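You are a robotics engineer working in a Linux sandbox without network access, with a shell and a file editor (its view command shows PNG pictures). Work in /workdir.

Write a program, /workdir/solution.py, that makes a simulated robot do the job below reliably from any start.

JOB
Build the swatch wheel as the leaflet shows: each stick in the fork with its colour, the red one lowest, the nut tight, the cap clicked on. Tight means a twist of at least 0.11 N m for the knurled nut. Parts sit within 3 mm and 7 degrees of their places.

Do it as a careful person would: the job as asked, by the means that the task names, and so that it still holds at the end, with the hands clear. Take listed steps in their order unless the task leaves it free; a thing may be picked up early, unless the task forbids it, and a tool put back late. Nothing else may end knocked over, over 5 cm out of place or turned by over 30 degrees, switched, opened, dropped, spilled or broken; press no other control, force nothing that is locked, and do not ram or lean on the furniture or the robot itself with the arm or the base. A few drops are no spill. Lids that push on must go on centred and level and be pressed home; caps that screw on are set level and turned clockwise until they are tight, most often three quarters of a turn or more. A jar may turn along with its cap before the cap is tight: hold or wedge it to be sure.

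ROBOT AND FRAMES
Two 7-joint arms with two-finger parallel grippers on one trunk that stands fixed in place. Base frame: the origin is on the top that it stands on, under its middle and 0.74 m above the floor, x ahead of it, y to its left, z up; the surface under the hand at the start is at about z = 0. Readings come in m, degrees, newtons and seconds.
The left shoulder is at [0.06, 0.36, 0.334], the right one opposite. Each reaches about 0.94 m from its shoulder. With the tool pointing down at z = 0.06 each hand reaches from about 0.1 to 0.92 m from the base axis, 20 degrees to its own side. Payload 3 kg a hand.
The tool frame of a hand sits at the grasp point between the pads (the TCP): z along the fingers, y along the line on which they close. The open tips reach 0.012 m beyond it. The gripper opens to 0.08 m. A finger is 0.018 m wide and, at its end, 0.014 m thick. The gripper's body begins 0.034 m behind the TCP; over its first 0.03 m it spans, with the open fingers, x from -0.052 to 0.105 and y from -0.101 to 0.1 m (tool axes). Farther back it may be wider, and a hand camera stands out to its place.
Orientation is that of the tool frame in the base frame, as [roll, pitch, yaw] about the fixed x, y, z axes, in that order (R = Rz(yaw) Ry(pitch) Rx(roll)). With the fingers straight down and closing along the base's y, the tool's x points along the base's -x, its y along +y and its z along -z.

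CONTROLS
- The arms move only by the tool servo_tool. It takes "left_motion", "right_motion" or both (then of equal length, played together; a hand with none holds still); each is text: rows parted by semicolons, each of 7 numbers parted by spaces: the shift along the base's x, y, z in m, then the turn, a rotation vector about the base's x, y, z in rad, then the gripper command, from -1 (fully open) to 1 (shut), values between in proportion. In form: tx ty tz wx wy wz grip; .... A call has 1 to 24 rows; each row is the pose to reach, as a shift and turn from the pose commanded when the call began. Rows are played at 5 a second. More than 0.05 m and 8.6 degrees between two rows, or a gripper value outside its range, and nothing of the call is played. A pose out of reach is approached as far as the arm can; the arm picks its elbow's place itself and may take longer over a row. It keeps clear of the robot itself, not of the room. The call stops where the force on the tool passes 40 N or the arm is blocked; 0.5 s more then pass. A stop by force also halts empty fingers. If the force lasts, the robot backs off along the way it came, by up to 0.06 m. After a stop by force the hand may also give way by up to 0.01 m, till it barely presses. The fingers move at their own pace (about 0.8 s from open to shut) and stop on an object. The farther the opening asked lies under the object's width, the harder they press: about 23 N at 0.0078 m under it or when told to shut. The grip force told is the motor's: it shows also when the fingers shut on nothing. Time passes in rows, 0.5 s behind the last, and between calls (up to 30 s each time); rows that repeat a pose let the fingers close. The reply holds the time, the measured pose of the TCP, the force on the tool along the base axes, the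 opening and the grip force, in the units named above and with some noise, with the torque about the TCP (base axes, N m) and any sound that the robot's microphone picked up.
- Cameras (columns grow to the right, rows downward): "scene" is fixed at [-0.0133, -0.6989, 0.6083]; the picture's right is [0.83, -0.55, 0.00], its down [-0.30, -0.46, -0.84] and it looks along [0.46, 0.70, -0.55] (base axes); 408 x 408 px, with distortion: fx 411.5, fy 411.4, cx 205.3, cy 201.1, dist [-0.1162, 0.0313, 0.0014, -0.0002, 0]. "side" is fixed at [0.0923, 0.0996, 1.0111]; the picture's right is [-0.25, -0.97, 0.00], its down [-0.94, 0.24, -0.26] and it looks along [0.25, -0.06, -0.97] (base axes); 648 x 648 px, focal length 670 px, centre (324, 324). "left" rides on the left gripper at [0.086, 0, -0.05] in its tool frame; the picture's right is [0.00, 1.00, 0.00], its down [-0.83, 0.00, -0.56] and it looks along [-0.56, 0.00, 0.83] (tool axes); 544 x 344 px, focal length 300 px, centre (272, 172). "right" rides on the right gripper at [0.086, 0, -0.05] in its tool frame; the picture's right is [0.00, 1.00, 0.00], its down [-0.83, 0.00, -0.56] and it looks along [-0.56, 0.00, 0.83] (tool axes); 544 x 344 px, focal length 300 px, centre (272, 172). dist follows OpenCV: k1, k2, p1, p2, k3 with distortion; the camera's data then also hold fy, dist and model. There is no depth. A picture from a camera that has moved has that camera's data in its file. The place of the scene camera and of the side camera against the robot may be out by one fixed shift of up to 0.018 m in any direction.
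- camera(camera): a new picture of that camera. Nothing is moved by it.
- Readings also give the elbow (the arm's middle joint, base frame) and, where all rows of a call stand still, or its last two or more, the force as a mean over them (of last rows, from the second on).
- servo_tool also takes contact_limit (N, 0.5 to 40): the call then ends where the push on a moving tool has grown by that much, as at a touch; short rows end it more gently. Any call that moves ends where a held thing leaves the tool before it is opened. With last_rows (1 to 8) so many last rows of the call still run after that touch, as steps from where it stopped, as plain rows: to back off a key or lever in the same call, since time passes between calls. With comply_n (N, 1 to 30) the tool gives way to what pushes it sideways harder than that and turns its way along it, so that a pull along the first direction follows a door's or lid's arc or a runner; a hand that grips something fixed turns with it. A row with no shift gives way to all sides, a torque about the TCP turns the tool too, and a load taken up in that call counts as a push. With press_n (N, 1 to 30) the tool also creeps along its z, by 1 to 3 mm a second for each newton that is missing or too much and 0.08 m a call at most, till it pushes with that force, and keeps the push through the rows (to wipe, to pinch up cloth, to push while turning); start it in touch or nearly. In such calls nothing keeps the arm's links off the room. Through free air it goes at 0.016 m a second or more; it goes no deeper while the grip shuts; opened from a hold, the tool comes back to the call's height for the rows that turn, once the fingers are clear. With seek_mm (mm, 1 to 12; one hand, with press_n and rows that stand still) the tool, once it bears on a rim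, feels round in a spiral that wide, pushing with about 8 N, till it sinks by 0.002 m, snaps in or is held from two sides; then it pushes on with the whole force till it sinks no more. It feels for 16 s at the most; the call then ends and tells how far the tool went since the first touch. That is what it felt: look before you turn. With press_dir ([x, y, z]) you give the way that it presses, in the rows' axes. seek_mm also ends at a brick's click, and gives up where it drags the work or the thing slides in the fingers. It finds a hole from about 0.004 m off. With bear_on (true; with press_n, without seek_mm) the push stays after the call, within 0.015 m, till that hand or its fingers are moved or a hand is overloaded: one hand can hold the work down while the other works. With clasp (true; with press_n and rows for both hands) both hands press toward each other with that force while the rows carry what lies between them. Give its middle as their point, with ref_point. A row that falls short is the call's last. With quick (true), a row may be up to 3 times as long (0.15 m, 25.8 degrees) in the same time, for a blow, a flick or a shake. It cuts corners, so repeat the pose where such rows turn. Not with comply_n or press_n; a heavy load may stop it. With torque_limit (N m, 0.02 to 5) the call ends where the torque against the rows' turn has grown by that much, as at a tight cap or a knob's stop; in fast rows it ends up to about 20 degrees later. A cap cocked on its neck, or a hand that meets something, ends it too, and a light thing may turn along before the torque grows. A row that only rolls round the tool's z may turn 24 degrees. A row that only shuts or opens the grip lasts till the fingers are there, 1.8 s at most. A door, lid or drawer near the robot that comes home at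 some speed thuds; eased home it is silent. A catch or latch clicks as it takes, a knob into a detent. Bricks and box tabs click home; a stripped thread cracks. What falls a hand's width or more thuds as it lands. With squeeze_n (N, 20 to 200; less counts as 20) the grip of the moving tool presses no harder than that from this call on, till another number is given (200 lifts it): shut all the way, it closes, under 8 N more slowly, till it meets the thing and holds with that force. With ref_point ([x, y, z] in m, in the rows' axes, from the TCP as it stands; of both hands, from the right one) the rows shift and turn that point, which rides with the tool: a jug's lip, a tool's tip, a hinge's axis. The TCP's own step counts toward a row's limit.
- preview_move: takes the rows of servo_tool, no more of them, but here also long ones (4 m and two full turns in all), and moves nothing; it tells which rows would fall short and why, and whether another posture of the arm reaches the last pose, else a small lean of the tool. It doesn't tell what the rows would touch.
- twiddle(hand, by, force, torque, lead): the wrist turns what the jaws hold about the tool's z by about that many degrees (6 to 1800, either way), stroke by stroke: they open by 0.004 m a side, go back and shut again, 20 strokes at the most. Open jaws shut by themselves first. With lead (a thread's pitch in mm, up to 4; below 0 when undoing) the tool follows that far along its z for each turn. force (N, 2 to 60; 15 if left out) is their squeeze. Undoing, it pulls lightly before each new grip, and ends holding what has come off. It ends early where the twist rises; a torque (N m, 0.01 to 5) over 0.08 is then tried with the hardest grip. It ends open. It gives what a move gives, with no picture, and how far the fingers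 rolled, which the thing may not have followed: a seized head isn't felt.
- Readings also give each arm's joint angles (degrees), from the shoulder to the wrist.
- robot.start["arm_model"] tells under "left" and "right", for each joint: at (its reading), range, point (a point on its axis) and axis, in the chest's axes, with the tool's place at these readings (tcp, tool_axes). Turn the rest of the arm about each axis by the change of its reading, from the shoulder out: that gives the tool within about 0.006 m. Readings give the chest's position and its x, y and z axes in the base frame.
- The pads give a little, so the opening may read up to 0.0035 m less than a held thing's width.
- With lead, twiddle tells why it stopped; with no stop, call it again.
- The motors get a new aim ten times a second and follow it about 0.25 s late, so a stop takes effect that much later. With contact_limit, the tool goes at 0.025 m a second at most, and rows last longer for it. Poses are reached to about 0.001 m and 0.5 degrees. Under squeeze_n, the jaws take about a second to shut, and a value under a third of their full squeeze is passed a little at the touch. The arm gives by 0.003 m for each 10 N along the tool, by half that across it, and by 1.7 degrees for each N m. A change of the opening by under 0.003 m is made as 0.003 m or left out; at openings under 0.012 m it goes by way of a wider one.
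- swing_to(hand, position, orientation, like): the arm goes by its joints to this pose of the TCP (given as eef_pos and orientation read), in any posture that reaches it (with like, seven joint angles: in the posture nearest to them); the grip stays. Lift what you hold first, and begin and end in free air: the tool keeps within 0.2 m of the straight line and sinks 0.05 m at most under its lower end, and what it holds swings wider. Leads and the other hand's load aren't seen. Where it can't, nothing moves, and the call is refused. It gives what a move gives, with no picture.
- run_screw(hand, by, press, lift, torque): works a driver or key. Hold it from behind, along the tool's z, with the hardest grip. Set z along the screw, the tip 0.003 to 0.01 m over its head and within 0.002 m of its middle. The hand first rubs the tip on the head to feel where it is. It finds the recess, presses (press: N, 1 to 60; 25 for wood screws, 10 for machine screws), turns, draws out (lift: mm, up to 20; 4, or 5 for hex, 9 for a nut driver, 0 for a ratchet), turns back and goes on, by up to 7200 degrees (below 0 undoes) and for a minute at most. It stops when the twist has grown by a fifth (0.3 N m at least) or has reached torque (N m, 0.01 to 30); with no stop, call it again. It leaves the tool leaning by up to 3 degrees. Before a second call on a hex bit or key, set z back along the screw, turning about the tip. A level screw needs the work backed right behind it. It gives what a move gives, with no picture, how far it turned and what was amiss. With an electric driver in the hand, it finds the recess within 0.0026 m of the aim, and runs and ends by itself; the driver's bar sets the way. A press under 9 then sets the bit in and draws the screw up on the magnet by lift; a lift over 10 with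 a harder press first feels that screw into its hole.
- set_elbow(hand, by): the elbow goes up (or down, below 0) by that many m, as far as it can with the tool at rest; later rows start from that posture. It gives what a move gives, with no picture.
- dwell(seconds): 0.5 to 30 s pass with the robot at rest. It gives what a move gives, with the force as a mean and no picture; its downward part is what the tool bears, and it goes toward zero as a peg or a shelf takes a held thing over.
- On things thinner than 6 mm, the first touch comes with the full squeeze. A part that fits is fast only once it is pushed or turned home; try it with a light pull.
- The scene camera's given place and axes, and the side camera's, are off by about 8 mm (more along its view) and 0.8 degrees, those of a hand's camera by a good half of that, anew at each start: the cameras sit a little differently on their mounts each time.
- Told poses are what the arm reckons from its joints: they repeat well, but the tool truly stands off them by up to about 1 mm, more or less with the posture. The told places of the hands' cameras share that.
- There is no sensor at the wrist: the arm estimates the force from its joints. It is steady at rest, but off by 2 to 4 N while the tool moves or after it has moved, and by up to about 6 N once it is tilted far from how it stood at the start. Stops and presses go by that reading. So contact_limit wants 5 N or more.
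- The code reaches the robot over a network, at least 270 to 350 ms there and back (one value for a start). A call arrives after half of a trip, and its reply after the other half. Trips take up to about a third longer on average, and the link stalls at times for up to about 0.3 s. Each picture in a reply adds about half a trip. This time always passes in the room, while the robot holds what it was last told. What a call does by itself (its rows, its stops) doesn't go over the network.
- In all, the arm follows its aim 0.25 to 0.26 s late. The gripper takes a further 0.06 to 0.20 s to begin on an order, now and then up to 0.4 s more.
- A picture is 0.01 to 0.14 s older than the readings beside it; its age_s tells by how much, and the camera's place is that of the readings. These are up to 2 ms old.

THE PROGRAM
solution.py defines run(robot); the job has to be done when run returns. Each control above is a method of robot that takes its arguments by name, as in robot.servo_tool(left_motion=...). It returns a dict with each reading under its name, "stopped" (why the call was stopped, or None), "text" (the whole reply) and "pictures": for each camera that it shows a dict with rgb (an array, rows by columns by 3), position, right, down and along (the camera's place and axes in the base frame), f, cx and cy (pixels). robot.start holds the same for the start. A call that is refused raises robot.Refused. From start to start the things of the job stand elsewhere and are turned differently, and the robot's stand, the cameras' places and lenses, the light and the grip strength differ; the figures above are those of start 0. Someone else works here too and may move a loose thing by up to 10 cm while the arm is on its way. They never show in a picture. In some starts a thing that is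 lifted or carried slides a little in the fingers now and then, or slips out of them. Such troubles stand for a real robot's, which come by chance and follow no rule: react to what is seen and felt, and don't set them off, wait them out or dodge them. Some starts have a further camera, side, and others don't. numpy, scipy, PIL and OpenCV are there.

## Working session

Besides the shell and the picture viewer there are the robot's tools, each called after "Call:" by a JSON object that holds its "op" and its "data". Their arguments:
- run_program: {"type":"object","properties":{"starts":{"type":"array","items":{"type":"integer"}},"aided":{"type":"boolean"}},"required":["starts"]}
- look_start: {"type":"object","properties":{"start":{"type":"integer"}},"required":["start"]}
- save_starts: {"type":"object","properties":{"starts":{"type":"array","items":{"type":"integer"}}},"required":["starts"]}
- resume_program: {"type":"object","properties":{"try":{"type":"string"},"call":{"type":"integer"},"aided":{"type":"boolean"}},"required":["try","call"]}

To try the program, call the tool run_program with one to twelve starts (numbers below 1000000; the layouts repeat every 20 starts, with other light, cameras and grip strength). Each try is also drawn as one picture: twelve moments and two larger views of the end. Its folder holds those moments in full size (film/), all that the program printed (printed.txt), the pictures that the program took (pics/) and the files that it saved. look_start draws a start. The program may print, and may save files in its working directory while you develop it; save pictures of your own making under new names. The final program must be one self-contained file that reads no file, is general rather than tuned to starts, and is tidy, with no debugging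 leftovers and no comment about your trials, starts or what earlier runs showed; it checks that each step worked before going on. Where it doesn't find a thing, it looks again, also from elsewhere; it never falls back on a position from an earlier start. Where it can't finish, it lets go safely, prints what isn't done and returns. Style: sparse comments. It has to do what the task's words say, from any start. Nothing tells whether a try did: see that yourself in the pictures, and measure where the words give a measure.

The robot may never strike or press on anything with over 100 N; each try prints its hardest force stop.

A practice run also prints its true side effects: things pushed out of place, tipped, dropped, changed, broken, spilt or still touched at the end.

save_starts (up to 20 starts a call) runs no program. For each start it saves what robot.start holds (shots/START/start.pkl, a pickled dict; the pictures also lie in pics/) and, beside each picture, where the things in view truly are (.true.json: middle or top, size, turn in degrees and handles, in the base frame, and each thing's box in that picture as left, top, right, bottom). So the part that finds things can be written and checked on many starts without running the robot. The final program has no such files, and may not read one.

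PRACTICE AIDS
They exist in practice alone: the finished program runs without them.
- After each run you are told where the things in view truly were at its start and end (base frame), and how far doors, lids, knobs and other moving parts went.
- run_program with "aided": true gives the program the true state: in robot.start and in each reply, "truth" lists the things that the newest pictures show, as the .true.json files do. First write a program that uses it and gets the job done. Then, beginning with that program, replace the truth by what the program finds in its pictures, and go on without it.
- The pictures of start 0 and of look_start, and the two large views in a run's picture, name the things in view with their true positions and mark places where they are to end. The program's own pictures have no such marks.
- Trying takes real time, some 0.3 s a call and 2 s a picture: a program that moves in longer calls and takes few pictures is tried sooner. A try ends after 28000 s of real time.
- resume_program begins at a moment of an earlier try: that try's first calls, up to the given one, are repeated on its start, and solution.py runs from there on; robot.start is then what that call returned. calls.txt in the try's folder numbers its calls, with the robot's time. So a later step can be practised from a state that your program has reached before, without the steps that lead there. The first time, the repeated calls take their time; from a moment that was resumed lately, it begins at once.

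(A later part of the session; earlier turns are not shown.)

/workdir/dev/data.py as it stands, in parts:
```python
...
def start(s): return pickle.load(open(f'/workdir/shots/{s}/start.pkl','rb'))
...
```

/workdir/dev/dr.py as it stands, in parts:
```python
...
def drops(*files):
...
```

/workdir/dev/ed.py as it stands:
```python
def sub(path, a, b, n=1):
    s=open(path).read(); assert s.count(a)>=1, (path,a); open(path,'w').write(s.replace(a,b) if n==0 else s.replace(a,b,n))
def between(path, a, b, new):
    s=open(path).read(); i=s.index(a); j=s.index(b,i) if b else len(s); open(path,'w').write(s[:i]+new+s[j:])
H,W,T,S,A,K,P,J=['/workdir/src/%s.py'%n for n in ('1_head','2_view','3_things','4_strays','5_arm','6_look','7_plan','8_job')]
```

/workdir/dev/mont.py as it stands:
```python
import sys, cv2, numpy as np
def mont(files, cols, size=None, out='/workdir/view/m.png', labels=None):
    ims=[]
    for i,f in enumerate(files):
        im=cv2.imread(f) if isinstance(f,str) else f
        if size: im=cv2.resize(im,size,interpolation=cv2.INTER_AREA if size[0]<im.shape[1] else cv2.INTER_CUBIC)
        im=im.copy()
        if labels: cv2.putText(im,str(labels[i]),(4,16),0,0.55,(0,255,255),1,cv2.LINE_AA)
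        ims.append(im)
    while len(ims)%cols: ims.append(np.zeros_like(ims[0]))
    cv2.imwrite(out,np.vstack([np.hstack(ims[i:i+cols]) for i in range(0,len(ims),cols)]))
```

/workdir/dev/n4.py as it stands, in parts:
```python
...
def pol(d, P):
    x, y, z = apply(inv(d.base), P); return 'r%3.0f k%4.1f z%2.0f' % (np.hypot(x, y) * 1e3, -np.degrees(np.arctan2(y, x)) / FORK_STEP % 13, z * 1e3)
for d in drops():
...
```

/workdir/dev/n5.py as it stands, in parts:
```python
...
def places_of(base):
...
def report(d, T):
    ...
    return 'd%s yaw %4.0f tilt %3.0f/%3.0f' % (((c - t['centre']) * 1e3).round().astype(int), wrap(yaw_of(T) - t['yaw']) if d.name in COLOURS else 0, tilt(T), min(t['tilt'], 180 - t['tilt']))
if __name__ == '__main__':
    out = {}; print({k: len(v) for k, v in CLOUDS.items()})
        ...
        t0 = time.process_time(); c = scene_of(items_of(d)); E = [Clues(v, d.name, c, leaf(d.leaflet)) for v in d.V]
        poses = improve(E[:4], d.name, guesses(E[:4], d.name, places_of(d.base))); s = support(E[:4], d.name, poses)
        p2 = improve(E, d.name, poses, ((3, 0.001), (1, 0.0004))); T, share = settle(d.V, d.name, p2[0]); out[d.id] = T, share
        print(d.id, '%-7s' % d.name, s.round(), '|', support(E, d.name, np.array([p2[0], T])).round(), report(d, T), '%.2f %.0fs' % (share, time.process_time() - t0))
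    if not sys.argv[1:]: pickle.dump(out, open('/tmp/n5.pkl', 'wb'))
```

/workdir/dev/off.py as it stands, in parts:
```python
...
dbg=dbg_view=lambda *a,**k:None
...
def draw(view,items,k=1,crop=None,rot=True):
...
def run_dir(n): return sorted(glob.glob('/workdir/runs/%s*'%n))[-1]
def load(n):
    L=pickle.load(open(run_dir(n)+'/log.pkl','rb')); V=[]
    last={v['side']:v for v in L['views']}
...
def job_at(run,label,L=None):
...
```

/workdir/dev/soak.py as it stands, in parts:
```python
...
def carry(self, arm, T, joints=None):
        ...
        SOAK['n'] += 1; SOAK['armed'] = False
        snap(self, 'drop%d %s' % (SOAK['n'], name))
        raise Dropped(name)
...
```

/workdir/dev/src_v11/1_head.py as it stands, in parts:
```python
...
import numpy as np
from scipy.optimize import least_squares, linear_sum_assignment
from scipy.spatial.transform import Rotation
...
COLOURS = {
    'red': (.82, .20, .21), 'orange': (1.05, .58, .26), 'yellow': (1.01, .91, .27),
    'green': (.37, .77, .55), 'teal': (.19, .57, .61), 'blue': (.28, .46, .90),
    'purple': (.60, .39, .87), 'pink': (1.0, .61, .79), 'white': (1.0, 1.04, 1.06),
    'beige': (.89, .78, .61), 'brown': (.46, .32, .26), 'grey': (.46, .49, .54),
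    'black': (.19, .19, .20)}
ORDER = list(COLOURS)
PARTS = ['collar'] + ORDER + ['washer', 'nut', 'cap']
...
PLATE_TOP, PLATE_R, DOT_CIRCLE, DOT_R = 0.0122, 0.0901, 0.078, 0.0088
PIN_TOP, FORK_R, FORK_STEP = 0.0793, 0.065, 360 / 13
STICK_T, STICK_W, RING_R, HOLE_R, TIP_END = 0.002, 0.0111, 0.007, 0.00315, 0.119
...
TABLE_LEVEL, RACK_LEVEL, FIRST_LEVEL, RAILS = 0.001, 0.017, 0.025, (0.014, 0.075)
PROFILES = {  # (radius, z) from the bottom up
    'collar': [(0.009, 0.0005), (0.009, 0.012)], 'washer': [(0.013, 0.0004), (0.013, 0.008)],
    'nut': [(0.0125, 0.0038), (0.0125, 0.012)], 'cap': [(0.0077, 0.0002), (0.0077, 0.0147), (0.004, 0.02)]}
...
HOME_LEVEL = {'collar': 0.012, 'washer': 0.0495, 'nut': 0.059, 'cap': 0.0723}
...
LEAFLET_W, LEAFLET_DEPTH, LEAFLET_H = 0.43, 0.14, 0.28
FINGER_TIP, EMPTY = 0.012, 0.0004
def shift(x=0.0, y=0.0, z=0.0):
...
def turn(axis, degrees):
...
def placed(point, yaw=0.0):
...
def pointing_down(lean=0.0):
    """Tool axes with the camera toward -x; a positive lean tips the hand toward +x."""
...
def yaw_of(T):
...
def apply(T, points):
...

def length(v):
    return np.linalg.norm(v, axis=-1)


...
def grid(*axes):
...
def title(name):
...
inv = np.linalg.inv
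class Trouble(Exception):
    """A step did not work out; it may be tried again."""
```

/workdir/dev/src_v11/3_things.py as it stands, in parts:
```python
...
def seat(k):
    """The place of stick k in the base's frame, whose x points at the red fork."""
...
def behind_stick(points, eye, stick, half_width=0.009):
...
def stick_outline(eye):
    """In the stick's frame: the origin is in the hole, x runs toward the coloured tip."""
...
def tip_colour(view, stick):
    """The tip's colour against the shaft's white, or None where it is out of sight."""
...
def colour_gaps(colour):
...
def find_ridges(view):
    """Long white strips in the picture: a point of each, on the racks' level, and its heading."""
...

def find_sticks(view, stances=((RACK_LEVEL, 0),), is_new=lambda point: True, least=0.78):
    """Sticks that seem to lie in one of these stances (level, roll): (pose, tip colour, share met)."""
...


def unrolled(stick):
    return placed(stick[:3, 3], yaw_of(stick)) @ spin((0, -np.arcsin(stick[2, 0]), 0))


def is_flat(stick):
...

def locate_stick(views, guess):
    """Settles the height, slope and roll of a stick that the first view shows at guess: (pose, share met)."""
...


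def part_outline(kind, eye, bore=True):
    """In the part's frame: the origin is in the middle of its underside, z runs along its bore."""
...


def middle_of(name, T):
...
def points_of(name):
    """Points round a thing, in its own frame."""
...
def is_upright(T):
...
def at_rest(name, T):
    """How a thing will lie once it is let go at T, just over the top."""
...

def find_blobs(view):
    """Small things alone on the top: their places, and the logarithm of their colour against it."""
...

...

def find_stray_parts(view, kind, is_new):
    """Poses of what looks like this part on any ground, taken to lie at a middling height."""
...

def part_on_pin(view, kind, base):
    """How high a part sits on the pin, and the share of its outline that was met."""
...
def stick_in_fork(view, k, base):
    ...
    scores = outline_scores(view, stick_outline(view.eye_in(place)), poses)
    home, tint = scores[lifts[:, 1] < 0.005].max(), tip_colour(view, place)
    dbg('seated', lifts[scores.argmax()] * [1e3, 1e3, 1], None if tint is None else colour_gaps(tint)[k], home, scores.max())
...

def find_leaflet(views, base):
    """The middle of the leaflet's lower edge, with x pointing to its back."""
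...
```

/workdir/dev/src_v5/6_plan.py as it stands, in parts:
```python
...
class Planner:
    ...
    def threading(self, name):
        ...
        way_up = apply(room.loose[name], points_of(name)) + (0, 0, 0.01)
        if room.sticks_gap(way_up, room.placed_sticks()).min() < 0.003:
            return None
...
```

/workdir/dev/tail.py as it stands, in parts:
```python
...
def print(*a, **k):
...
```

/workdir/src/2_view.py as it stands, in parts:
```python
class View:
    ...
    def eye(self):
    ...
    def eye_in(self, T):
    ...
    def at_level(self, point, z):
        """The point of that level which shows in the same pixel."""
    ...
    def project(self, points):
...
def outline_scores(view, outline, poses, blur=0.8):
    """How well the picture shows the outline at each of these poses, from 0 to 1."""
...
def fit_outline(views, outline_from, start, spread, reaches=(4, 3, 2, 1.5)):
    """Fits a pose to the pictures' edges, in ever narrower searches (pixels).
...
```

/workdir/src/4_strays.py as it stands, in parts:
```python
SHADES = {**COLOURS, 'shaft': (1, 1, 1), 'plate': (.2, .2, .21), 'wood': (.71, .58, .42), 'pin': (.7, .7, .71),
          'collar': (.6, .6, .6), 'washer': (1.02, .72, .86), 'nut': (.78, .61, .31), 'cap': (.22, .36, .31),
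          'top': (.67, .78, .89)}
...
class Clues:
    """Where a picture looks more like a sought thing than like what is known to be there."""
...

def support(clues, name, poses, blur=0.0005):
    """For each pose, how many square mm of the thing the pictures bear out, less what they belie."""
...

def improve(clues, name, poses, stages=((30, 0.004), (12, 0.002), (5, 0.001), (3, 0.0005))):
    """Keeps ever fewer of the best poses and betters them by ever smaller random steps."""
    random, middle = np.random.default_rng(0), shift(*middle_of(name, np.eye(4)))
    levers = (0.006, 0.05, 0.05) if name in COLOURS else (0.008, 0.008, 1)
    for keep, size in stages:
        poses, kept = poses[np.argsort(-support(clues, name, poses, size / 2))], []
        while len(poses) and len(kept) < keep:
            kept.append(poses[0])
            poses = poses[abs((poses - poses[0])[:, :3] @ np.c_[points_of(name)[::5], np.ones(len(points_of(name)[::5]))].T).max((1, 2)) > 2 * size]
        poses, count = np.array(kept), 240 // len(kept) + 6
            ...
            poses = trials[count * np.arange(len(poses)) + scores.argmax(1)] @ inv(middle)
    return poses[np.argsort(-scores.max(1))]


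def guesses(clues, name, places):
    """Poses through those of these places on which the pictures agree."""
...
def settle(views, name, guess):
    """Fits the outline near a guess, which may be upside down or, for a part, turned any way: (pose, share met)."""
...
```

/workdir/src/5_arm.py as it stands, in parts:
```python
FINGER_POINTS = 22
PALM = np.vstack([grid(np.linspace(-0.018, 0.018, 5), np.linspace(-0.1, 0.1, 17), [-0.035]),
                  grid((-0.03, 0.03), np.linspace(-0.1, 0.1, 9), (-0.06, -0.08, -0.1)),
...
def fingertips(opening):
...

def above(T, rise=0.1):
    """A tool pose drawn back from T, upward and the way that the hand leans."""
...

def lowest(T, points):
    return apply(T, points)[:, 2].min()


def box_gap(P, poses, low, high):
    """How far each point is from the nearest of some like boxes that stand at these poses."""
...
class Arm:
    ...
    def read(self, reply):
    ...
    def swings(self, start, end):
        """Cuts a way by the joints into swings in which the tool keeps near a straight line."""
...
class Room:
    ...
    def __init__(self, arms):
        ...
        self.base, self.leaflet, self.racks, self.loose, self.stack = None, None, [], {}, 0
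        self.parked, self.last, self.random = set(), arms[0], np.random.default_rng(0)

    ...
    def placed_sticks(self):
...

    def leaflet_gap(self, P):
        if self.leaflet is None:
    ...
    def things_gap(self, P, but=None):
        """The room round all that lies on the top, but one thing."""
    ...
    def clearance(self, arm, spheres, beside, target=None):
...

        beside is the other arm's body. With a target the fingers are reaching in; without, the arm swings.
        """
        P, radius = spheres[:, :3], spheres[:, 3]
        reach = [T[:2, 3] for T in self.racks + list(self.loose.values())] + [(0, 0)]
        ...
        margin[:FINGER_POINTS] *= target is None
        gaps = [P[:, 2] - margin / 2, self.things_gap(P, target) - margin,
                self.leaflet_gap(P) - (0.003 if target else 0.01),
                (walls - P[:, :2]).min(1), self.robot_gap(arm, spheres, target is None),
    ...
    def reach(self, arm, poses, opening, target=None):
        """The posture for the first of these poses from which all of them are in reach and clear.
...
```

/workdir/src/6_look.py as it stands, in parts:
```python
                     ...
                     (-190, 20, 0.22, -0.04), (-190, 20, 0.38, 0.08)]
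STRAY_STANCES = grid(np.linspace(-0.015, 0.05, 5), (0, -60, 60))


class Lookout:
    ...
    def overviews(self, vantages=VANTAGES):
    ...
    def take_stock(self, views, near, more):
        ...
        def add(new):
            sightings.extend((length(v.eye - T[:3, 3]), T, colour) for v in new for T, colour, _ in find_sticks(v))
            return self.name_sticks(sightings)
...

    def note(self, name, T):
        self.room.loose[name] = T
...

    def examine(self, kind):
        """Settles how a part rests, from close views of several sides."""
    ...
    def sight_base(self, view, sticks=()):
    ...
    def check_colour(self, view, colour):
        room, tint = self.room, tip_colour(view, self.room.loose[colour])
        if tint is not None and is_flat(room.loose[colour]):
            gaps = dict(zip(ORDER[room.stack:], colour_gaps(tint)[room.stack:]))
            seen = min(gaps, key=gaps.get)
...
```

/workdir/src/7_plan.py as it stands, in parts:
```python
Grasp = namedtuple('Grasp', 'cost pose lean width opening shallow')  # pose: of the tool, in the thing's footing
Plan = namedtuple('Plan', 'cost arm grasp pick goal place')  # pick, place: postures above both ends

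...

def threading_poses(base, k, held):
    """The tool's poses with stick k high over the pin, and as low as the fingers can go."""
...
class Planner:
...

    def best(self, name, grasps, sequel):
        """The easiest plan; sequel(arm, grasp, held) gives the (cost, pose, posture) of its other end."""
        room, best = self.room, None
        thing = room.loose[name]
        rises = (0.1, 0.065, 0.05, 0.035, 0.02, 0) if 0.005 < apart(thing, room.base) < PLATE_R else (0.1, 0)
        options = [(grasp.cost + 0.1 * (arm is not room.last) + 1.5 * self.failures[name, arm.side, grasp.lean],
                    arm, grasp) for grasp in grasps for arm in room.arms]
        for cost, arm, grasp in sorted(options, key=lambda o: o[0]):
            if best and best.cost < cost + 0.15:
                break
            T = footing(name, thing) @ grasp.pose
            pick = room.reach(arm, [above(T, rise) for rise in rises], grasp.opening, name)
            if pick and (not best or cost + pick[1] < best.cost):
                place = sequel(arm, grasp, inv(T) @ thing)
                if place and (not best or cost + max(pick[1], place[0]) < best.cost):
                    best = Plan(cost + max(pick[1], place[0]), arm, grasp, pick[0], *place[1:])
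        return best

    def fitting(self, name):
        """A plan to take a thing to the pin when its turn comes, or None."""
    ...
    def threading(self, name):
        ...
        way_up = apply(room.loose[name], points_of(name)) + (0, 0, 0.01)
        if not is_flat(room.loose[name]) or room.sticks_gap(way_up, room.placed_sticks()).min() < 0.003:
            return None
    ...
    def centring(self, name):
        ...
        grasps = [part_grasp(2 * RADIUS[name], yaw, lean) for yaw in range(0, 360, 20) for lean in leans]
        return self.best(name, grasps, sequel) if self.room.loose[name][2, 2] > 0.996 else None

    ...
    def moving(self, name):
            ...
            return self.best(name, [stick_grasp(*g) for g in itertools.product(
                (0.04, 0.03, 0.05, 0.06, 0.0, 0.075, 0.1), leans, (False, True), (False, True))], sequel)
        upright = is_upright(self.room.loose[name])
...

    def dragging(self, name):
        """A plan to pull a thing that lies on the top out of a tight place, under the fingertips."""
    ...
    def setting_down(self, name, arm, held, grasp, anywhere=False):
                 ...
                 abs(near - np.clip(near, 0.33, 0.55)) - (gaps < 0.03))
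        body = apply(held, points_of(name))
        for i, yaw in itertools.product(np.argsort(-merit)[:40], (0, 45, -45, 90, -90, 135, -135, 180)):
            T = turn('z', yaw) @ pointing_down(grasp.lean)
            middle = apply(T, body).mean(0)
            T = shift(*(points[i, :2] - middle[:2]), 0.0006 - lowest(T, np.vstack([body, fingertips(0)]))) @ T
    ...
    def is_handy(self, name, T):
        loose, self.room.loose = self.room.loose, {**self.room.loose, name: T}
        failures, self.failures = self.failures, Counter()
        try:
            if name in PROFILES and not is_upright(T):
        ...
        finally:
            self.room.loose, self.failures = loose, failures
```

View /workdir/view/a.png

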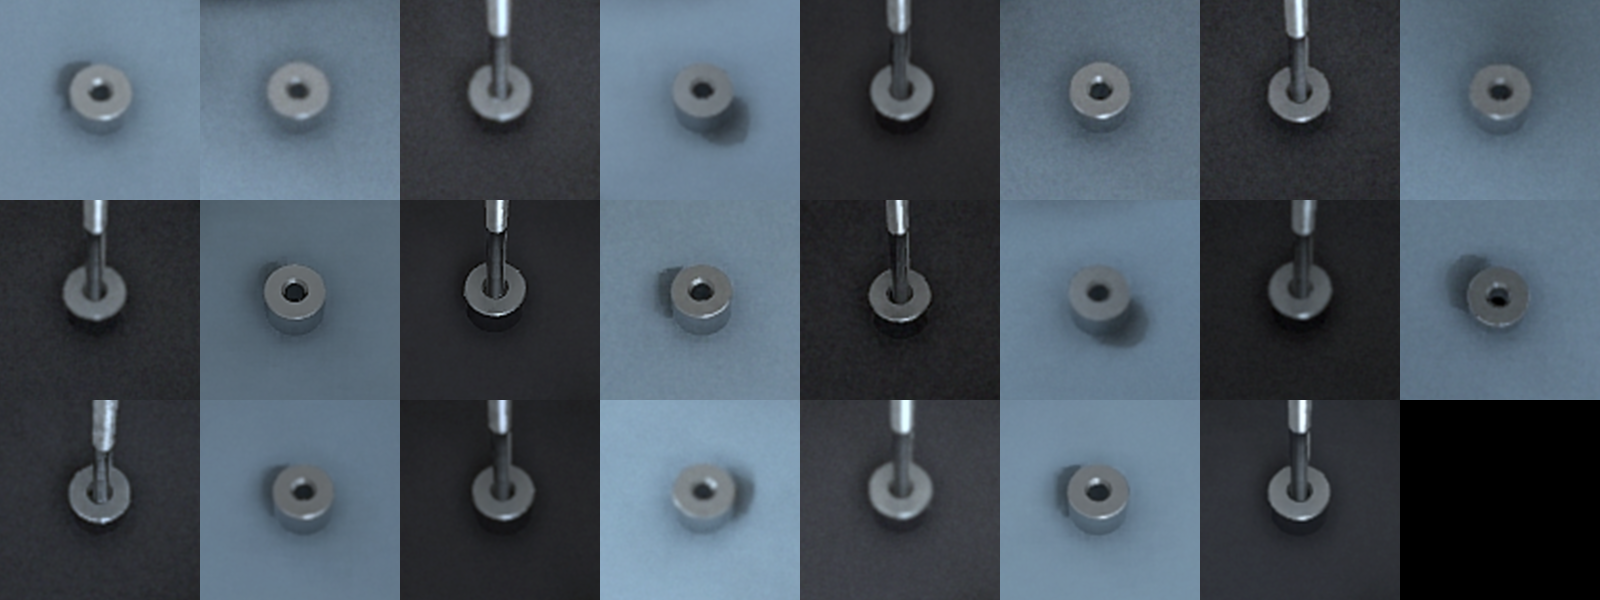

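```bash
cd /workdir/dev; python3 - <<'E'
from ed import *
sub(H, "from scipy.optimize", "from scipy.ndimage import gaussian_filter\nfrom scipy.optimize")
sub(S, "'collar': (.6, .6, .6)", "'collar': (.72, .72, .73)")
sub(S, """    for keep, size in stages:
        poses, kept""", """    corners = np.c_[points_of(name), np.ones(len(points_of(name)))][::5].T
    for keep, size in stages:
        poses, kept""")
sub(S, "poses[abs((poses - poses[0])[:, :3] @ np.c_[points_of(name)[::5], np.ones(len(points_of(name)[::5]))].T).max((1, 2)) > 2 * size]", "poses[abs((poses - poses[0]) @ corners).max((1, 2)) > 2 * size]")
sub(S, "def improve(clues, name, poses, stages=((30, 0.004), (12, 0.002), (5, 0.001), (3, 0.0005))):", "def improve(clues, name, poses):")
sub(S, "for keep, size in stages:", "for keep, size in ((30, 0.004), (12, 0.002), (5, 0.001), (1, 0.0005)):")
sub(S, "    return poses[np.argsort(-scores.max(1))]\n", "    return poses[0], scores.max()\n")
sub(S, '"""Keeps ever fewer of the best poses and betters them by ever smaller random steps."""', '"""Keeps ever fewer of the best poses and betters them by ever smaller random steps: (pose, support)."""')
sub(S, "def support(clues, name, poses, blur=0.0005):", "def support(clues, name, poses, blur):")

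# things: the old stray finders go
between(T, "def find_sticks(", "def unrolled", '''def find_sticks(view):
    """The sticks in the racks: (pose, tip colour)."""
    slides = [turn('z', a) @ shift(x) for x in np.arange(-0.08, -0.005, 0.001) for a in (-2, 0, 2)]
    found = []
    for point, heading in find_ridges(view):
        if any(behind_stick(view.at_level(point, -0.01)[None], view.eye, T, 0.005)[0] for T, _ in found):
            continue
        trials = []
        for yaw in (heading, heading + 180):
            poses = placed(point, yaw) @ slides
            scores = outline_scores(view, stick_outline(view.eye_in(poses[-2])), poses)
            trials.append((scores.max(), poses[scores.argmax()]))
        best, guess = max(trials, key=lambda t: t[0])
        if best > 0.3:
            stick, share = fit_outline([view], stick_outline, guess, (0.003, 0.003, 0.0007, 0.3, 0.5, 3), (3, 3, 2, 1.5))
            colour = tip_colour(view, stick)
            if share > 0.78 and colour is not None:
                found.append((stick, colour))
    return found


''')
between(T, "def locate_stick(", "def part_outline", "")
between(T, "def find_stray_parts(", "def part_on_pin", "")
sub(T, "def find_blobs(view):", '''def plainly_resting(name, T):
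    """T made exact, where the thing lies flat on the top or in a rack; else None."""
    if name in PROFILES:
        is_down = lowest(T, points_of(name)) < PROFILES[name][0][1] + 0.003
        return at_rest(name, T) if is_down and not 0.2 < abs(T[2, 2]) < 0.98 and T[2, 2] > -0.5 else None
    for level, slack in ((TABLE_LEVEL, 0.003), (RACK_LEVEL, 0.0015)):
        if is_flat(T) and abs(apply(T, [(0, 0, 0), (0.08, 0, 0)])[:, 2] - level).max() < slack:
            return placed((*T[:2, 3], level), yaw_of(T))
    return None


def find_blobs(view):''')
between(T, "    home, tint = scores", "def find_leaflet", '''    dbg('seated', lifts[scores.argmax()] * [1e3, 1e3, 1], scores[lifts[:, 1] < 0.005].max(), scores.max())
    return scores[lifts[:, 1] < 0.005].max() > max(0.55, scores.max() - 0.05)


def is_seated(stick, k, base):
    """Whether a stick at this pose has its ring on the pin and lies in fork k."""
    ring, shaft = apply(inv(base @ seat(k)) @ stick, [(0, 0, 0), (FORK_R, 0, 0)])
    return length(ring[:2]) < 0.003 and abs(shaft[1]) < 0.003 and abs(shaft[2]) < 0.004


''')
# arm / room
between(A, "def lowest(", "def box_gap", "")
sub(H, "def length(v):", "def lowest(T, points):\n    return apply(T, points)[:, 2].min()\n\n\ndef length(v):")
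sub(A, "def above(T, rise=0.1):", '''def hand_gaps(P, opening, inner=0.0):
    """How far points in the tool's frame are from the hand and its way in, while the fingers close to inner."""
    x, y, back = P[:, 0], abs(P[:, 1]), FINGER_TIP - P[:, 2]
    fingers = [-back, abs(x) - 0.009 - 0.05 * back, inner / 2 - y, y - opening / 2 - 0.014 - 0.37 * back]
    body = [0.044 - back, abs(x) - np.minimum(0.4 * back + 0.004, 0.034), y - 0.103]
    bar = [0.053 - back, abs(x - 0.0265) - 0.081, y - 0.024]
    return np.min([np.max(sides, 0) for sides in (fingers, body, bar)], 0)


def above(T, rise=0.1):''')
sub(A, "        self.parked, self.last,", "        self.on_pin, self.astray = {}, set()  # the heights of the fitted parts; what lies awkwardly\n        self.parked, self.last,")
sub(A, "    def leaflet_gap(self, P):", '''    def scene(self, but):
        """A cloud of all that is known to be there, but one thing."""
        things = [('base', self.base), *zip(ORDER, self.placed_sticks()), *self.loose.items()]
        things += [('rack', T) for T in self.racks] + [(kind, self.base @ shift(z=z)) for kind, z in self.on_pin.items()]
        return np.vstack([np.c_[apply(T, CLOUDS[name][:, :3]), CLOUDS[name][:, 3:]] for name, T in things if name != but])

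    def leaflet_face(self):
        if self.leaflet is None:
            return np.zeros((0, 3))
        up, across = grid(np.linspace(0, 1, 15), np.linspace(-1, 1, 15)).T
        return apply(self.leaflet, np.c_[up * LEAFLET_DEPTH - 0.006, across * (LEAFLET_W / 2 + 0.007), up * LEAFLET_H])

    def is_by_wheel(self, name, T):
        nearest = length((apply(T, points_of(name)) - self.base[:3, 3])[:, :2]).min()
        return nearest < (TIP_END if self.stack else PLATE_R) + 0.01

    def leaflet_gap(self, P):''')
sub(A, """With a target the fingers are reaching in; without, the arm swings.
""", """With a target the fingers are reaching in; without, the arm swings.
        With the target ANY, the hand's room among the things has been seen to already.
""")
sub(A, "self.things_gap(P, target) - margin,\n", "self.things_gap(P, target) - margin + (target == ANY) * (radius == 0),\n")
sub(A, "FINGER_POINTS = 22\n", "FINGER_POINTS, ANY = 22, 'any'\n")

# look
sub(K, "STRAY_STANCES = grid(np.linspace(-0.015, 0.05, 5), (0, -60, 60))\n", "")
sub(K, "for T, colour, _ in find_sticks(v))", "for T, colour in find_sticks(v))")
between(K, "    def note(self", "    def examine(", '''    def note(self, name, T, astray=False):
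        self.room.loose[name] = T
        self.room.astray.discard(name)
        self.doubted.discard(name)
        if astray:
            self.room.astray.add(name)
        elif name == 'cap' or (name in PROFILES and not is_upright(T)):
            self.doubted.add(name)

    def places(self):
        """Points wherever a thing may have come to lie."""
        low = np.mgrid[-0.04:0.75:0.003, -0.64:0.64:0.003, 0.001:0.025:0.003].reshape(3, -1).T
        high = np.mgrid[-0.17:0.17:0.003, -0.17:0.17:0.003, 0.025:0.085:0.003].reshape(3, -1).T
        return np.vstack([low, high + self.room.base[:3, 3]])

    def likeliest(self, name, views, places):
        scene, leaflet = self.room.scene(name), self.room.leaflet_face()
        clues = [Clues(view, name, scene, leaflet) for view in views]
        return improve(clues, name, guesses(clues, name, places))

    def has_colour(self, colour, views, stick):
        k, tints = ORDER.index(colour), [tip_colour(view, stick) for view in views]
        gaps = [colour_gaps(tint) for tint in tints if tint is not None]
        dbg('colour', np.array([(g[k], g[self.room.stack:].min()) for g in gaps]).ravel())
        return not gaps or any(g[k] < min(0.45, g[self.room.stack:].min() + 0.05) for g in gaps)

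    def spot(self, name, views):
        """Looks for a thing in any pose and on any ground, and then at it from near by."""
        room, places = self.room, self.places()
        for view in [v for v in views if length(v.project(room.base[:3, 3]) - v.centre) < 80 and v.eye[2] < 0.3][:1]:
            self.sight_base(view)
        for _ in range(3):
            guess, score = self.likeliest(name, views, places)
            middle = middle_of(name, guess)
            dbg('guess', name, middle * 1e3, score)
            if score < 25:
                return
            near = list(self.views_of(middle, 0.16, 3, 10)) + [v for v in views if length(v.eye - middle) < 0.35]
            if len(near) > 1:
                guess, score = self.likeliest(name, near, places[length(places - middle) < 0.07])
                T, share = settle(near, name, guess)
                dbg('spot', name, (inv(room.base) @ T)[:3, 3] * 1e3, T[:3, 0], T[:3, 2], score, share)
                if score > 50 and share > 0.52 and (name in PROFILES or self.has_colour(name, near, T)):
                    plain = None if room.is_by_wheel(name, T) else plainly_resting(name, T)
                    self.note(name, T if plain is None else plain, plain is None)
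                    return
            for point in apply(guess, points_of(name)):
                places = places[length(places - point) > 0.012]

    def search(self, name, point=None):
        """Looks for a thing round a point, then all over."""
        room = self.room
        room.loose.pop(name, None)
        rounds = [self.overviews(VANTAGES[i:i + 2]) for i in range(0, len(VANTAGES), 2)]
        for views in filter(None, map(list, ([] if point is None else [self.views_of(point, 0.25, 4, 10)]) + rounds)):
            if name in PROFILES:
                self.name_parts(views, [name])
            if name not in room.loose or room.is_by_wheel(name, room.loose[name]):
                self.spot(name, views)
            if name in room.loose:
                dbg('search found', name, room.loose[name][:3, 3] * 1e3, name in room.astray)
                return
        raise Trouble('the %s is nowhere to be seen' % title(name))

''')
sub(K, "        if tint is not None and is_flat(room.loose[colour]):\n", "        if tint is not None and room.loose[colour][2, 3] > RACK_LEVEL / 2:\n")

# plan
sub(P, "Plan = namedtuple('Plan', 'cost arm grasp pick goal place')  # pick, place: postures above both ends",
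       "Plan = namedtuple('Plan', 'cost arm grasp pick goal place way', defaults=[None])  # pick, place: postures")
sub(P, "def threading_poses(", '''def grasps_from(name, thing, T, scene):
    """The grasps with the axes of T that fit among the points of the scene: (cost, pose, width, opening, shallow)."""
    own, around = apply(inv(T) @ thing, CLOUDS[name][::3, :3]), apply(inv(T), scene)
    skew = np.degrees(np.arccos(min(1, abs(T[:3, 1] @ thing[:3, 2]))))
    if 45 < skew < 65:
        return
    if name in COLOURS:
        spots = [(15 * abs(at - 0.055) + 1.5 * (at > 0.08), apply(inv(T) @ thing, (at, 0, 0)),
                  own[abs(CLOUDS[name][::3, 0] - at) < 0.009]) for at in np.arange(0.016, 0.105, 0.006)]
    else:
        spots = [(100 * abs(x), np.array([x, 0, 0]), own) for x in (0, -0.005, 0.005)]
    around = around[hand_gaps(around - (0, 0, 0.04 * (name in COLOURS)), 0.04) < (0.06 if name in COLOURS else 0.012)]
    for (cost, spot, section), slack in itertools.product(spots, (0.01, 0.005)):
        low, high = section[:, 1].min(), section[:, 1].max()
        sides = [section[abs(section[:, 1] - y) < 0.0005] for y in (low, high)]
        width, room = high - low, 1.0
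        cost += (0.02 * skew + 0.5 if skew < 55 else 0.08 * (90 - skew)) + 200 * (0.01 - slack)
        for depth in (-0.005, -0.002, 0.001, 0.003, 0.005, 0.008):
            tcp = np.array([spot[0], (low + high) / 2, spot[2] + depth - FINGER_TIP])
            gap = hand_gaps(around - tcp, width + slack, width * (name in PROFILES)).min(initial=1)
            if min(gap, lowest(T @ shift(*tcp), fingertips(width + slack))) < -0.0003:
                break
            bite = min(np.minimum(0.009 - abs(P[:, 0] - tcp[0]), FINGER_TIP + tcp[2] - P[:, 2]).max() for P in sides)
            if bite > 0.0015:
                extra = 700 * max(0.0, 0.006 - bite) + 700 * max(0.0, 0.004 - room)
                yield cost + extra, T @ shift(*tcp), width, width + slack, bite < 0.003
            room = gap


def stray_grasps(name, thing, scene):
    frame, middle = footing(name, thing), middle_of(name, thing)
    yaws, tilts = ((0, 180), range(-45, 46, 15)) if name in COLOURS else (range(0, 360, 10), (-20, 0, 20))
    grasps = []
    for yaw, tilt, lean in itertools.product(yaws, tilts, (0, 12, 25, 38, 50, -12, -24)):
        T = shift(*(middle - frame[:3, 3])) @ frame @ turn('z', yaw) @ turn('x', tilt) @ pointing_down(lean)
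        slant = np.degrees(np.arccos(min(1, -T[2, 2])))
        grasps += [Grasp(cost + 0.03 * slant + 0.01 * abs(lean), inv(frame) @ pose, lean, *rest)
                   for cost, pose, *rest in grasps_from(name, thing, T, scene) if slant < 55]
    return grasps


def ways_out(name, thing, scene):
    """Slides after which a thing can be lifted straight up without taking anything along: (cost, slide)."""
    own = apply(thing, CLOUDS[name][::9, :3])
    steps = (scene[scene[:, 2] > own[:, 2].min() - 0.002, None] - own).reshape(-1, 3) / 0.001 + (112, 112, 2)
    overlap = gaussian_filter(np.histogramdd(steps, [np.arange(n) - 0.5 for n in (226, 226, 80)])[0], (1, 1, 0.6))
    bumps = np.maximum(np.diff(overlap, axis=2), 0)
    overhead = gaussian_filter(np.cumsum(bumps[..., ::-1], 2)[..., ::-1], (1.5, 1.5, 0))
    ways = [(0.1 * overhead[112, 112, 2], np.zeros(3))]
    for yaw, slope in itertools.product(range(0, 360, 15), (0, 0.2, 0.6)):
        ray = np.arange(111)[:, None] * apply(turn('z', yaw), (1, 0, slope))
        cells = tuple((ray + (112, 112, 2)).round().astype(int).T)
        rubs = np.cumsum(np.maximum(np.diff(overlap[cells], prepend=np.inf), 0))
        ways += [(0.1 * (rubs + overhead[cells])[i] + 0.02 * i, ray[i] * 0.001) for i in (4, 8, 14, 22, 32, 45, 60, 80, 110)]
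    return sorted(ways, key=lambda way: way[0])


def way_in(T):
    back = T @ shift(z=-0.05)
    return [above(back, 0.07), back, T]


def threading_poses(''')
between(P, "    def best(self", "    def fitting(", '''    def best(self, name, grasps, sequel):
        """The easiest plan; sequel(arm, grasp, held) gives the (cost, pose, posture) of its other end."""
        room, best = self.room, None
        thing = room.loose[name]
        options = [(grasp.cost + 0.1 * (arm is not room.last) + 1.5 * self.failures[name, arm.side, grasp.lean],
                    arm, grasp) for grasp in grasps for arm in room.arms]
        for cost, arm, grasp in sorted(options, key=lambda o: o[0]):
            if best and best.cost < cost + 0.15:
                break
            T = footing(name, thing) @ grasp.pose
            poses, target = (way_in(T), ANY) if name in room.astray else ([above(T), T], name)
            pick = room.reach(arm, poses, grasp.opening, target)
            if pick and (not best or cost + pick[1] < best.cost):
                place = sequel(arm, grasp, inv(T) @ thing)
                if place and (not best or cost + max(pick[1], place[0]) < best.cost):
                    best = Plan(cost + max(pick[1], place[0]), arm, grasp, pick[0], *place[1:])
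        return best

''')
sub(P, "        if not is_flat(room.loose[name]) or room.sticks_gap", "        if room.sticks_gap")
sub(P, "if self.room.loose[name][2, 2] > 0.996 else None", "if is_upright(self.room.loose[name]) else None")
sub(P, "(0.04, 0.03, 0.05, 0.06, 0.0, 0.075, 0.1), leans", "(0.04, 0.03, 0.05, 0.06, 0.0, 0.075, 0.1), leans")
sub(P, "    def dragging(self", '''    def freeing(self, name):
        """A plan to get a thing out from among others and lay it on the bare top."""
        def is_free(start, end, opening, inner):
            steps = np.linspace(end[:3, 3], start[:3, 3], int(length(end[:3, 3] - start[:3, 3]) / 0.004) + 2)[::-1]
            local = apply(inv(start), scene)
            return all(hand_gaps(local - step, opening, inner).min() > -0.001 for step in apply(inv(start), steps))

        def sequel(arm, grasp, held):
            T = thing @ inv(held)
            if not is_free(*way_in(T)[1::-1], grasp.opening, 0):
                return None
            for cost, slide in ways:
                way = [shift(*slide) @ T, shift(*slide[:2], rise) @ T]
                if (all(is_free(*leg, grasp.width, grasp.width) for leg in (way, (T, way[0]))) and
                        room.reach(arm, [way[1], way[0], T], grasp.width, ANY)):
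                    place = self.setting_down(name, arm, held, grasp) or self.setting_down(name, arm, held, grasp, True)
                    return place and (place[0] + cost - ways[0][0], *place[1:], way)
            return None

        room, thing = self.room, self.room.loose[name]
        scene = room.scene(name)[::3, :3]
        scene = scene[length(scene - middle_of(name, thing)) < 0.2]
        rise = PIN_TOP + 0.015 - lowest(thing, points_of(name))
        ways = ways_out(name, thing, scene)
        ways = [way for way in ways[:60] if way[0] < ways[0][0] + 2]
        return self.best(name, sorted(stray_grasps(name, thing, scene), key=lambda g: g.cost)[:400], sequel)

    def dragging(self''')
sub(P, "            T = turn('z', yaw) @ pointing_down(grasp.lean)\n", "            T = turn('z', yaw) @ turn('x', 25 * on_edge) @ pointing_down(grasp.lean)\n")
sub(P, "        body = apply(held, points_of(name))\n        for i, yaw", "        body, on_edge = apply(held, points_of(name)), name != 'cap' and abs(held[1, 2]) > 0.7\n        for i, yaw")
sub(P, """        failures, self.failures = self.failures, Counter()
""", """        failures, astray, self.failures, self.room.astray = self.failures, self.room.astray, Counter(), set()
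""")
sub(P, "            self.room.loose, self.failures = loose, failures", "            self.room.loose, self.failures, self.room.astray = loose, failures, astray")
E
cat > n7.py <<'E'
from n5 import *
import off
def job_of(d, T, cache={}):
    if d.run not in cache: cache.clear(); cache[d.run] = pickle.load(open(run_dir(d.run) + '/log.pkl', 'rb'))
    j = job_at(d.run, 'drop%d %s' % (d.n, d.name), cache[d.run]); r = j.room
    r.on_pin = {p: HOME_LEVEL[p] for p in PROFILES if PARTS.index(p) < PARTS.index(d.name)}
    for a in r.arms: a.holds = None
    j.lookout.note(d.name, T, True); return j
def pol(d, P):
    x, y, z = apply(inv(d.base), P); return 'r%3.0f k%4.1f z%2.0f' % (np.hypot(x, y) * 1e3, -np.degrees(np.arctan2(y, x)) / FORK_STEP % 13, z * 1e3)
def tell(p, name, T):
    if not p: return 'NONE'
    G = footing(name, T) @ p.grasp.pose; tip = apply(inv(T) @ G, (0, 0, FINGER_TIP))
    return '%s cost %.1f/%.1f lean %3d slant %2.0f w%2.0f+%2.0f %s tip %s slide %s' % (p.arm.side[0], p.grasp.cost, p.cost, p.grasp.lean, np.degrees(np.arccos(-G[2, 2])), p.grasp.width * 1e3, (p.grasp.opening - p.grasp.width) * 1e3, 's' if p.grasp.shallow else ' ', (tip * 1e3).round().astype(int), ((p.way[0] - G)[:3, 3] * 1e3).round().astype(int))
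if __name__ == '__main__':
    R = pickle.load(open('/tmp/n5.pkl', 'rb')); out = {}
    for d in drops():
        if sys.argv[1:] and d.id not in sys.argv[1:] or d.id in ('302/5', '305/4'): continue
        T = R[d.id][0]; j = job_of(d, T); t0 = time.process_time(); p = j.planner.freeing(d.name)
        print(d.id, '%-7s' % d.name, pol(d, middle_of(d.name, T)), tell(p, d.name, T), '%.0fs' % (time.process_time() - t0), flush=True)
E
python3 - <<'E'
import re
s=open('/workdir/dev/n5.py').read()
i=s.index("        poses = improve(E[:4]"); j=s.index("    if not sys.argv[1:]")
s=s[:i]+'''        P = places_of(d.base); g, s = improve(E[:4], d.name, guesses(E[:4], d.name, P))
        g, s2 = improve(E, d.name, guesses(E, d.name, P[length(P - middle_of(d.name, g)) < 0.07])); T, share = settle(d.V, d.name, g); out[d.id] = T, share
        print(d.id, '%-7s' % d.name, '%4.0f %4.0f' % (s, s2), report(d, T), '%.2f %.0fs' % (share, time.process_time() - t0))
'''+s[j:]
open('/workdir/dev/n5.py','w').write(s)
E
export OMP_NUM_THREADS=1; python3 n5.py > /tmp/n5.txt; awk '$(NF-1)<0.7' /tmp/n5.txt; timeout 350 python3 n7.py
```

```text
{'base': 58065, 'rack': 6478, 'collar': 1247, 'red': 3550, 'orange': 3550, 'yellow': 3550, 'green': 3550, 'teal': 3550, 'blue': 3550, 'purple': 3550, 'pink': 3550, 'white': 3550, 'beige': 3550, 'brown': 3550, 'grey': 3550, 'black': 3550, 'washer': 1784, 'nut': 1679, 'cap': 1229}
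305/4 brown    642  368 d[-18 212 -37] yaw -119 tilt   6/ 85 0.51 5s
306/1 brown    431  459 d[ 0  0 -1] yaw   -0 tilt  15/ 13 0.66 6s
306/2 brown    626  687 d[-1  0  1] yaw   -0 tilt  30/ 32 0.64 6s
306/3 brown    534  632 d[-2 -1  1] yaw    0 tilt  42/ 44 0.68 6s
308/2 grey     675  631 d[-2  1 -1] yaw   -0 tilt  42/ 40 0.62 5s
300/1 collar  r 52 k 5.1 z17 NONE 2s
301/1 red     r 72 k 0.0 z25 l cost 1.3/1.5 lean -12 slant 17 w11+10   tip [17  0 -5] slide [0 0 0] 3s
301/2 orange  r 78 k 9.6 z19 r cost 1.2/1.2 lean   0 slant  2 w11+10   tip [28  1 -8] slide [0 0 0] 2s
301/3 yellow  r 62 k 2.5 z19 l cost 2.5/2.6 lean  12 slant  1 w14+10   tip [101   0  -5] slide [0 0 0] 2s
301/4 green   r 79 k 3.6 z15 r cost 3.3/3.5 lean -12 slant  1 w14+10   tip [95  0 -5] slide [0 0 0] 2s
301/5 teal    r 48 k 7.1 z46 r cost 4.7/4.8 lean  25 slant 32 w11+10 s tip [52  0 -1] slide [0 0 0] 3s
301/6 blue    r 66 k 4.5 z23 l cost 4.1/4.4 lean  12 slant 30 w11+10 s tip [16  0 -1] slide [0 0 0] 3s
302/1 yellow  r115 k 3.8 z 1 NONE 2s
302/2 yellow  r 62 k 2.0 z33 r cost 1.1/1.4 lean -24 slant  6 w11+10   tip [31  0 -7] slide [0 0 0] 5s
302/3 yellow  r106 k 1.3 z20 r cost 1.1/1.1 lean -12 slant 15 w11+10   tip [77  0 -5] slide [0 0 0] 3s
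302/4 green   r 88 k 3.2 z24 r cost 1.5/1.8 lean   0 slant 26 w11+10   tip [70  1 -8] slide [0 0 0] 5s
302/6 blue    r129 k 4.9 z 8 l cost 4.1/4.3 lean -12 slant 16 w11+10 s tip [52  0 -1] slide [0 0 0] 6s
303/1 teal    r 43 k 6.0 z19 NONE 2s
304/1 purple  r 55 k 6.0 z38 r cost 2.3/2.3 lean   0 slant  0 w14+10   tip [100   0  -8] slide [0 0 0] 2s
304/2 purple  r130 k 5.3 z19 l cost 0.9/0.9 lean -12 slant  5 w11+10   tip [60 -1 -8] slide [0 0 0] 3s
304/3 purple  r106 k11.2 z 1 NONE 2s
304/4 pink    r110 k 8.3 z 2 NONE 2s
304/5 white   r 46 k 5.9 z43 l cost 4.7/4.9 lean -12 slant 16 w14+10   tip [99  0 -5] slide [0 0 0] 6s
304/6 beige   r135 k 9.6 z 2 l cost 3.5/3.9 lean   0 slant  0 w11+10 s tip [64  0 -1] slide [0 0 0] 5s
305/1 white   r 47 k 6.6 z43 l cost 5.7/7.0 lean -24 slant 38 w14+10   tip [100   0  -1] slide [0 0 0] 4s
305/2 white   r156 k 3.1 z 1 r cost 3.8/5.3 lean   0 slant  0 w11+10 s tip [16  0 -1] slide [-3 -3  0] 3s
305/3 beige   r159 k 9.9 z 2 NONE 2s
306/1 brown   r 26 k 6.0 z43 l cost 4.1/4.2 lean   0 slant  4 w11+10   tip [34 -1 -5] slide [0 0 0] 2s
306/2 brown   r 71 k 0.8 z32 r cost 5.4/5.6 lean  50 slant 54 w11+10 s tip [36  0  3] slide [0 0 0] 6s
306/3 brown   r 29 k12.1 z41 NONE 2s
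307/1 black   r 82 k 2.3 z28 r cost 3.6/3.8 lean -12 slant 13 w14+10   tip [98 -2 -8] slide [0 0 0] 10s
307/2 black   r 26 k 2.6 z34 l cost 6.5/6.9 lean -12 slant  6 w11+10 s tip [34  0 -1] slide [-6  6  5] 5s
307/3 black   r 30 k12.9 z46 l cost 2.4/2.5 lean  12 slant 15 w11+10   tip [69 -1 -5] slide [0 0 0] 4s
307/4 washer  r 41 k 2.1 z35 l cost 3.5/3.5 lean   0 slant  0 w27+10   tip [0 0 1] slide [0 0 0] 2s
307/5 washer  r 26 k 2.1 z35 r cost 2.7/3.4 lean   0 slant  0 w27+10   tip [0 0 3] slide [0 0 0] 2s
307/6 washer  r110 k 2.3 z 3 NONE 3s
308/1 grey    r114 k 3.1 z12 l cost 1.6/1.6 lean   0 slant  8 w11+10   tip [28  0 -5] slide [-11  19  13] 3s
308/2 grey    r 46 k11.3 z48 l cost 4.2/5.0 lean -24 slant 32 w14+10   tip [97  1 -7] slide [0 0 0] 9s
309/1 washer  r 49 k10.0 z51 l cost 3.0/3.1 lean -12 slant 12 w26+10   tip [0 0 5] slide [0 0 0] 4s
309/2 washer  r 47 k 3.9 z38 l cost 2.0/2.1 lean   0 slant  0 w26+10   tip [-5 -2  5] slide [0 0 0] 2s
309/3 washer  r 45 k 1.5 z32 r cost 5.9/6.0 lean -24 slant 24 w26+10 s tip [-1 -2  9] slide [0 0 0] 3s
310/1 nut     r 79 k 7.1 z44 l cost 0.6/0.7 lean   0 slant  0 w25+10   tip [ 5 -1  6] slide [0 0 0] 2s
311/1 cap     r195 k 7.8 z 7 r cost 1.5/1.5 lean   0 slant  0 w23+10   tip [ 5  1 10] slide [0 0 0] 2s
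311/2 cap     r123 k 1.2 z 8 r cost 1.8/2.3 lean  25 slant 25 w15+10   tip [3 0 6] slide [0 0 0] 2s
311/3 cap     r121 k 2.5 z 9 r cost 4.0/4.3 lean  25 slant 25 w23+10   tip [ 5 -2 10] slide [2 3 0] 2s
```

```bash
cd /workdir/dev; cat > n8.py <<'E'
from n5 import *
L,V=load('062_start303'); 
ws=[i for i,v in enumerate(V) if v.width<0.012][:40]; ims=[]
for i in (ws[0], [i for i,v in enumerate(V) if v.width>0.07][10]):
    v=V[i]; back=np.linspace(0,.046,24); o=[]
    for s in (-1,1):
        for x in (-1,1):
            P=np.c_[x*(.009+.05*back), s*(v.width/2+.014+.37*back), .012-back]; o.append((apply(v.tool,P),(0,0,255) if x>0 else (0,255,0)))
    ims.append(draw(v,o,2))
mont(ims,1,None,'/workdir/view/a.png')
E
OMP_NUM_THREADS=1 python3 n8.py
```

```text
(no output)
```

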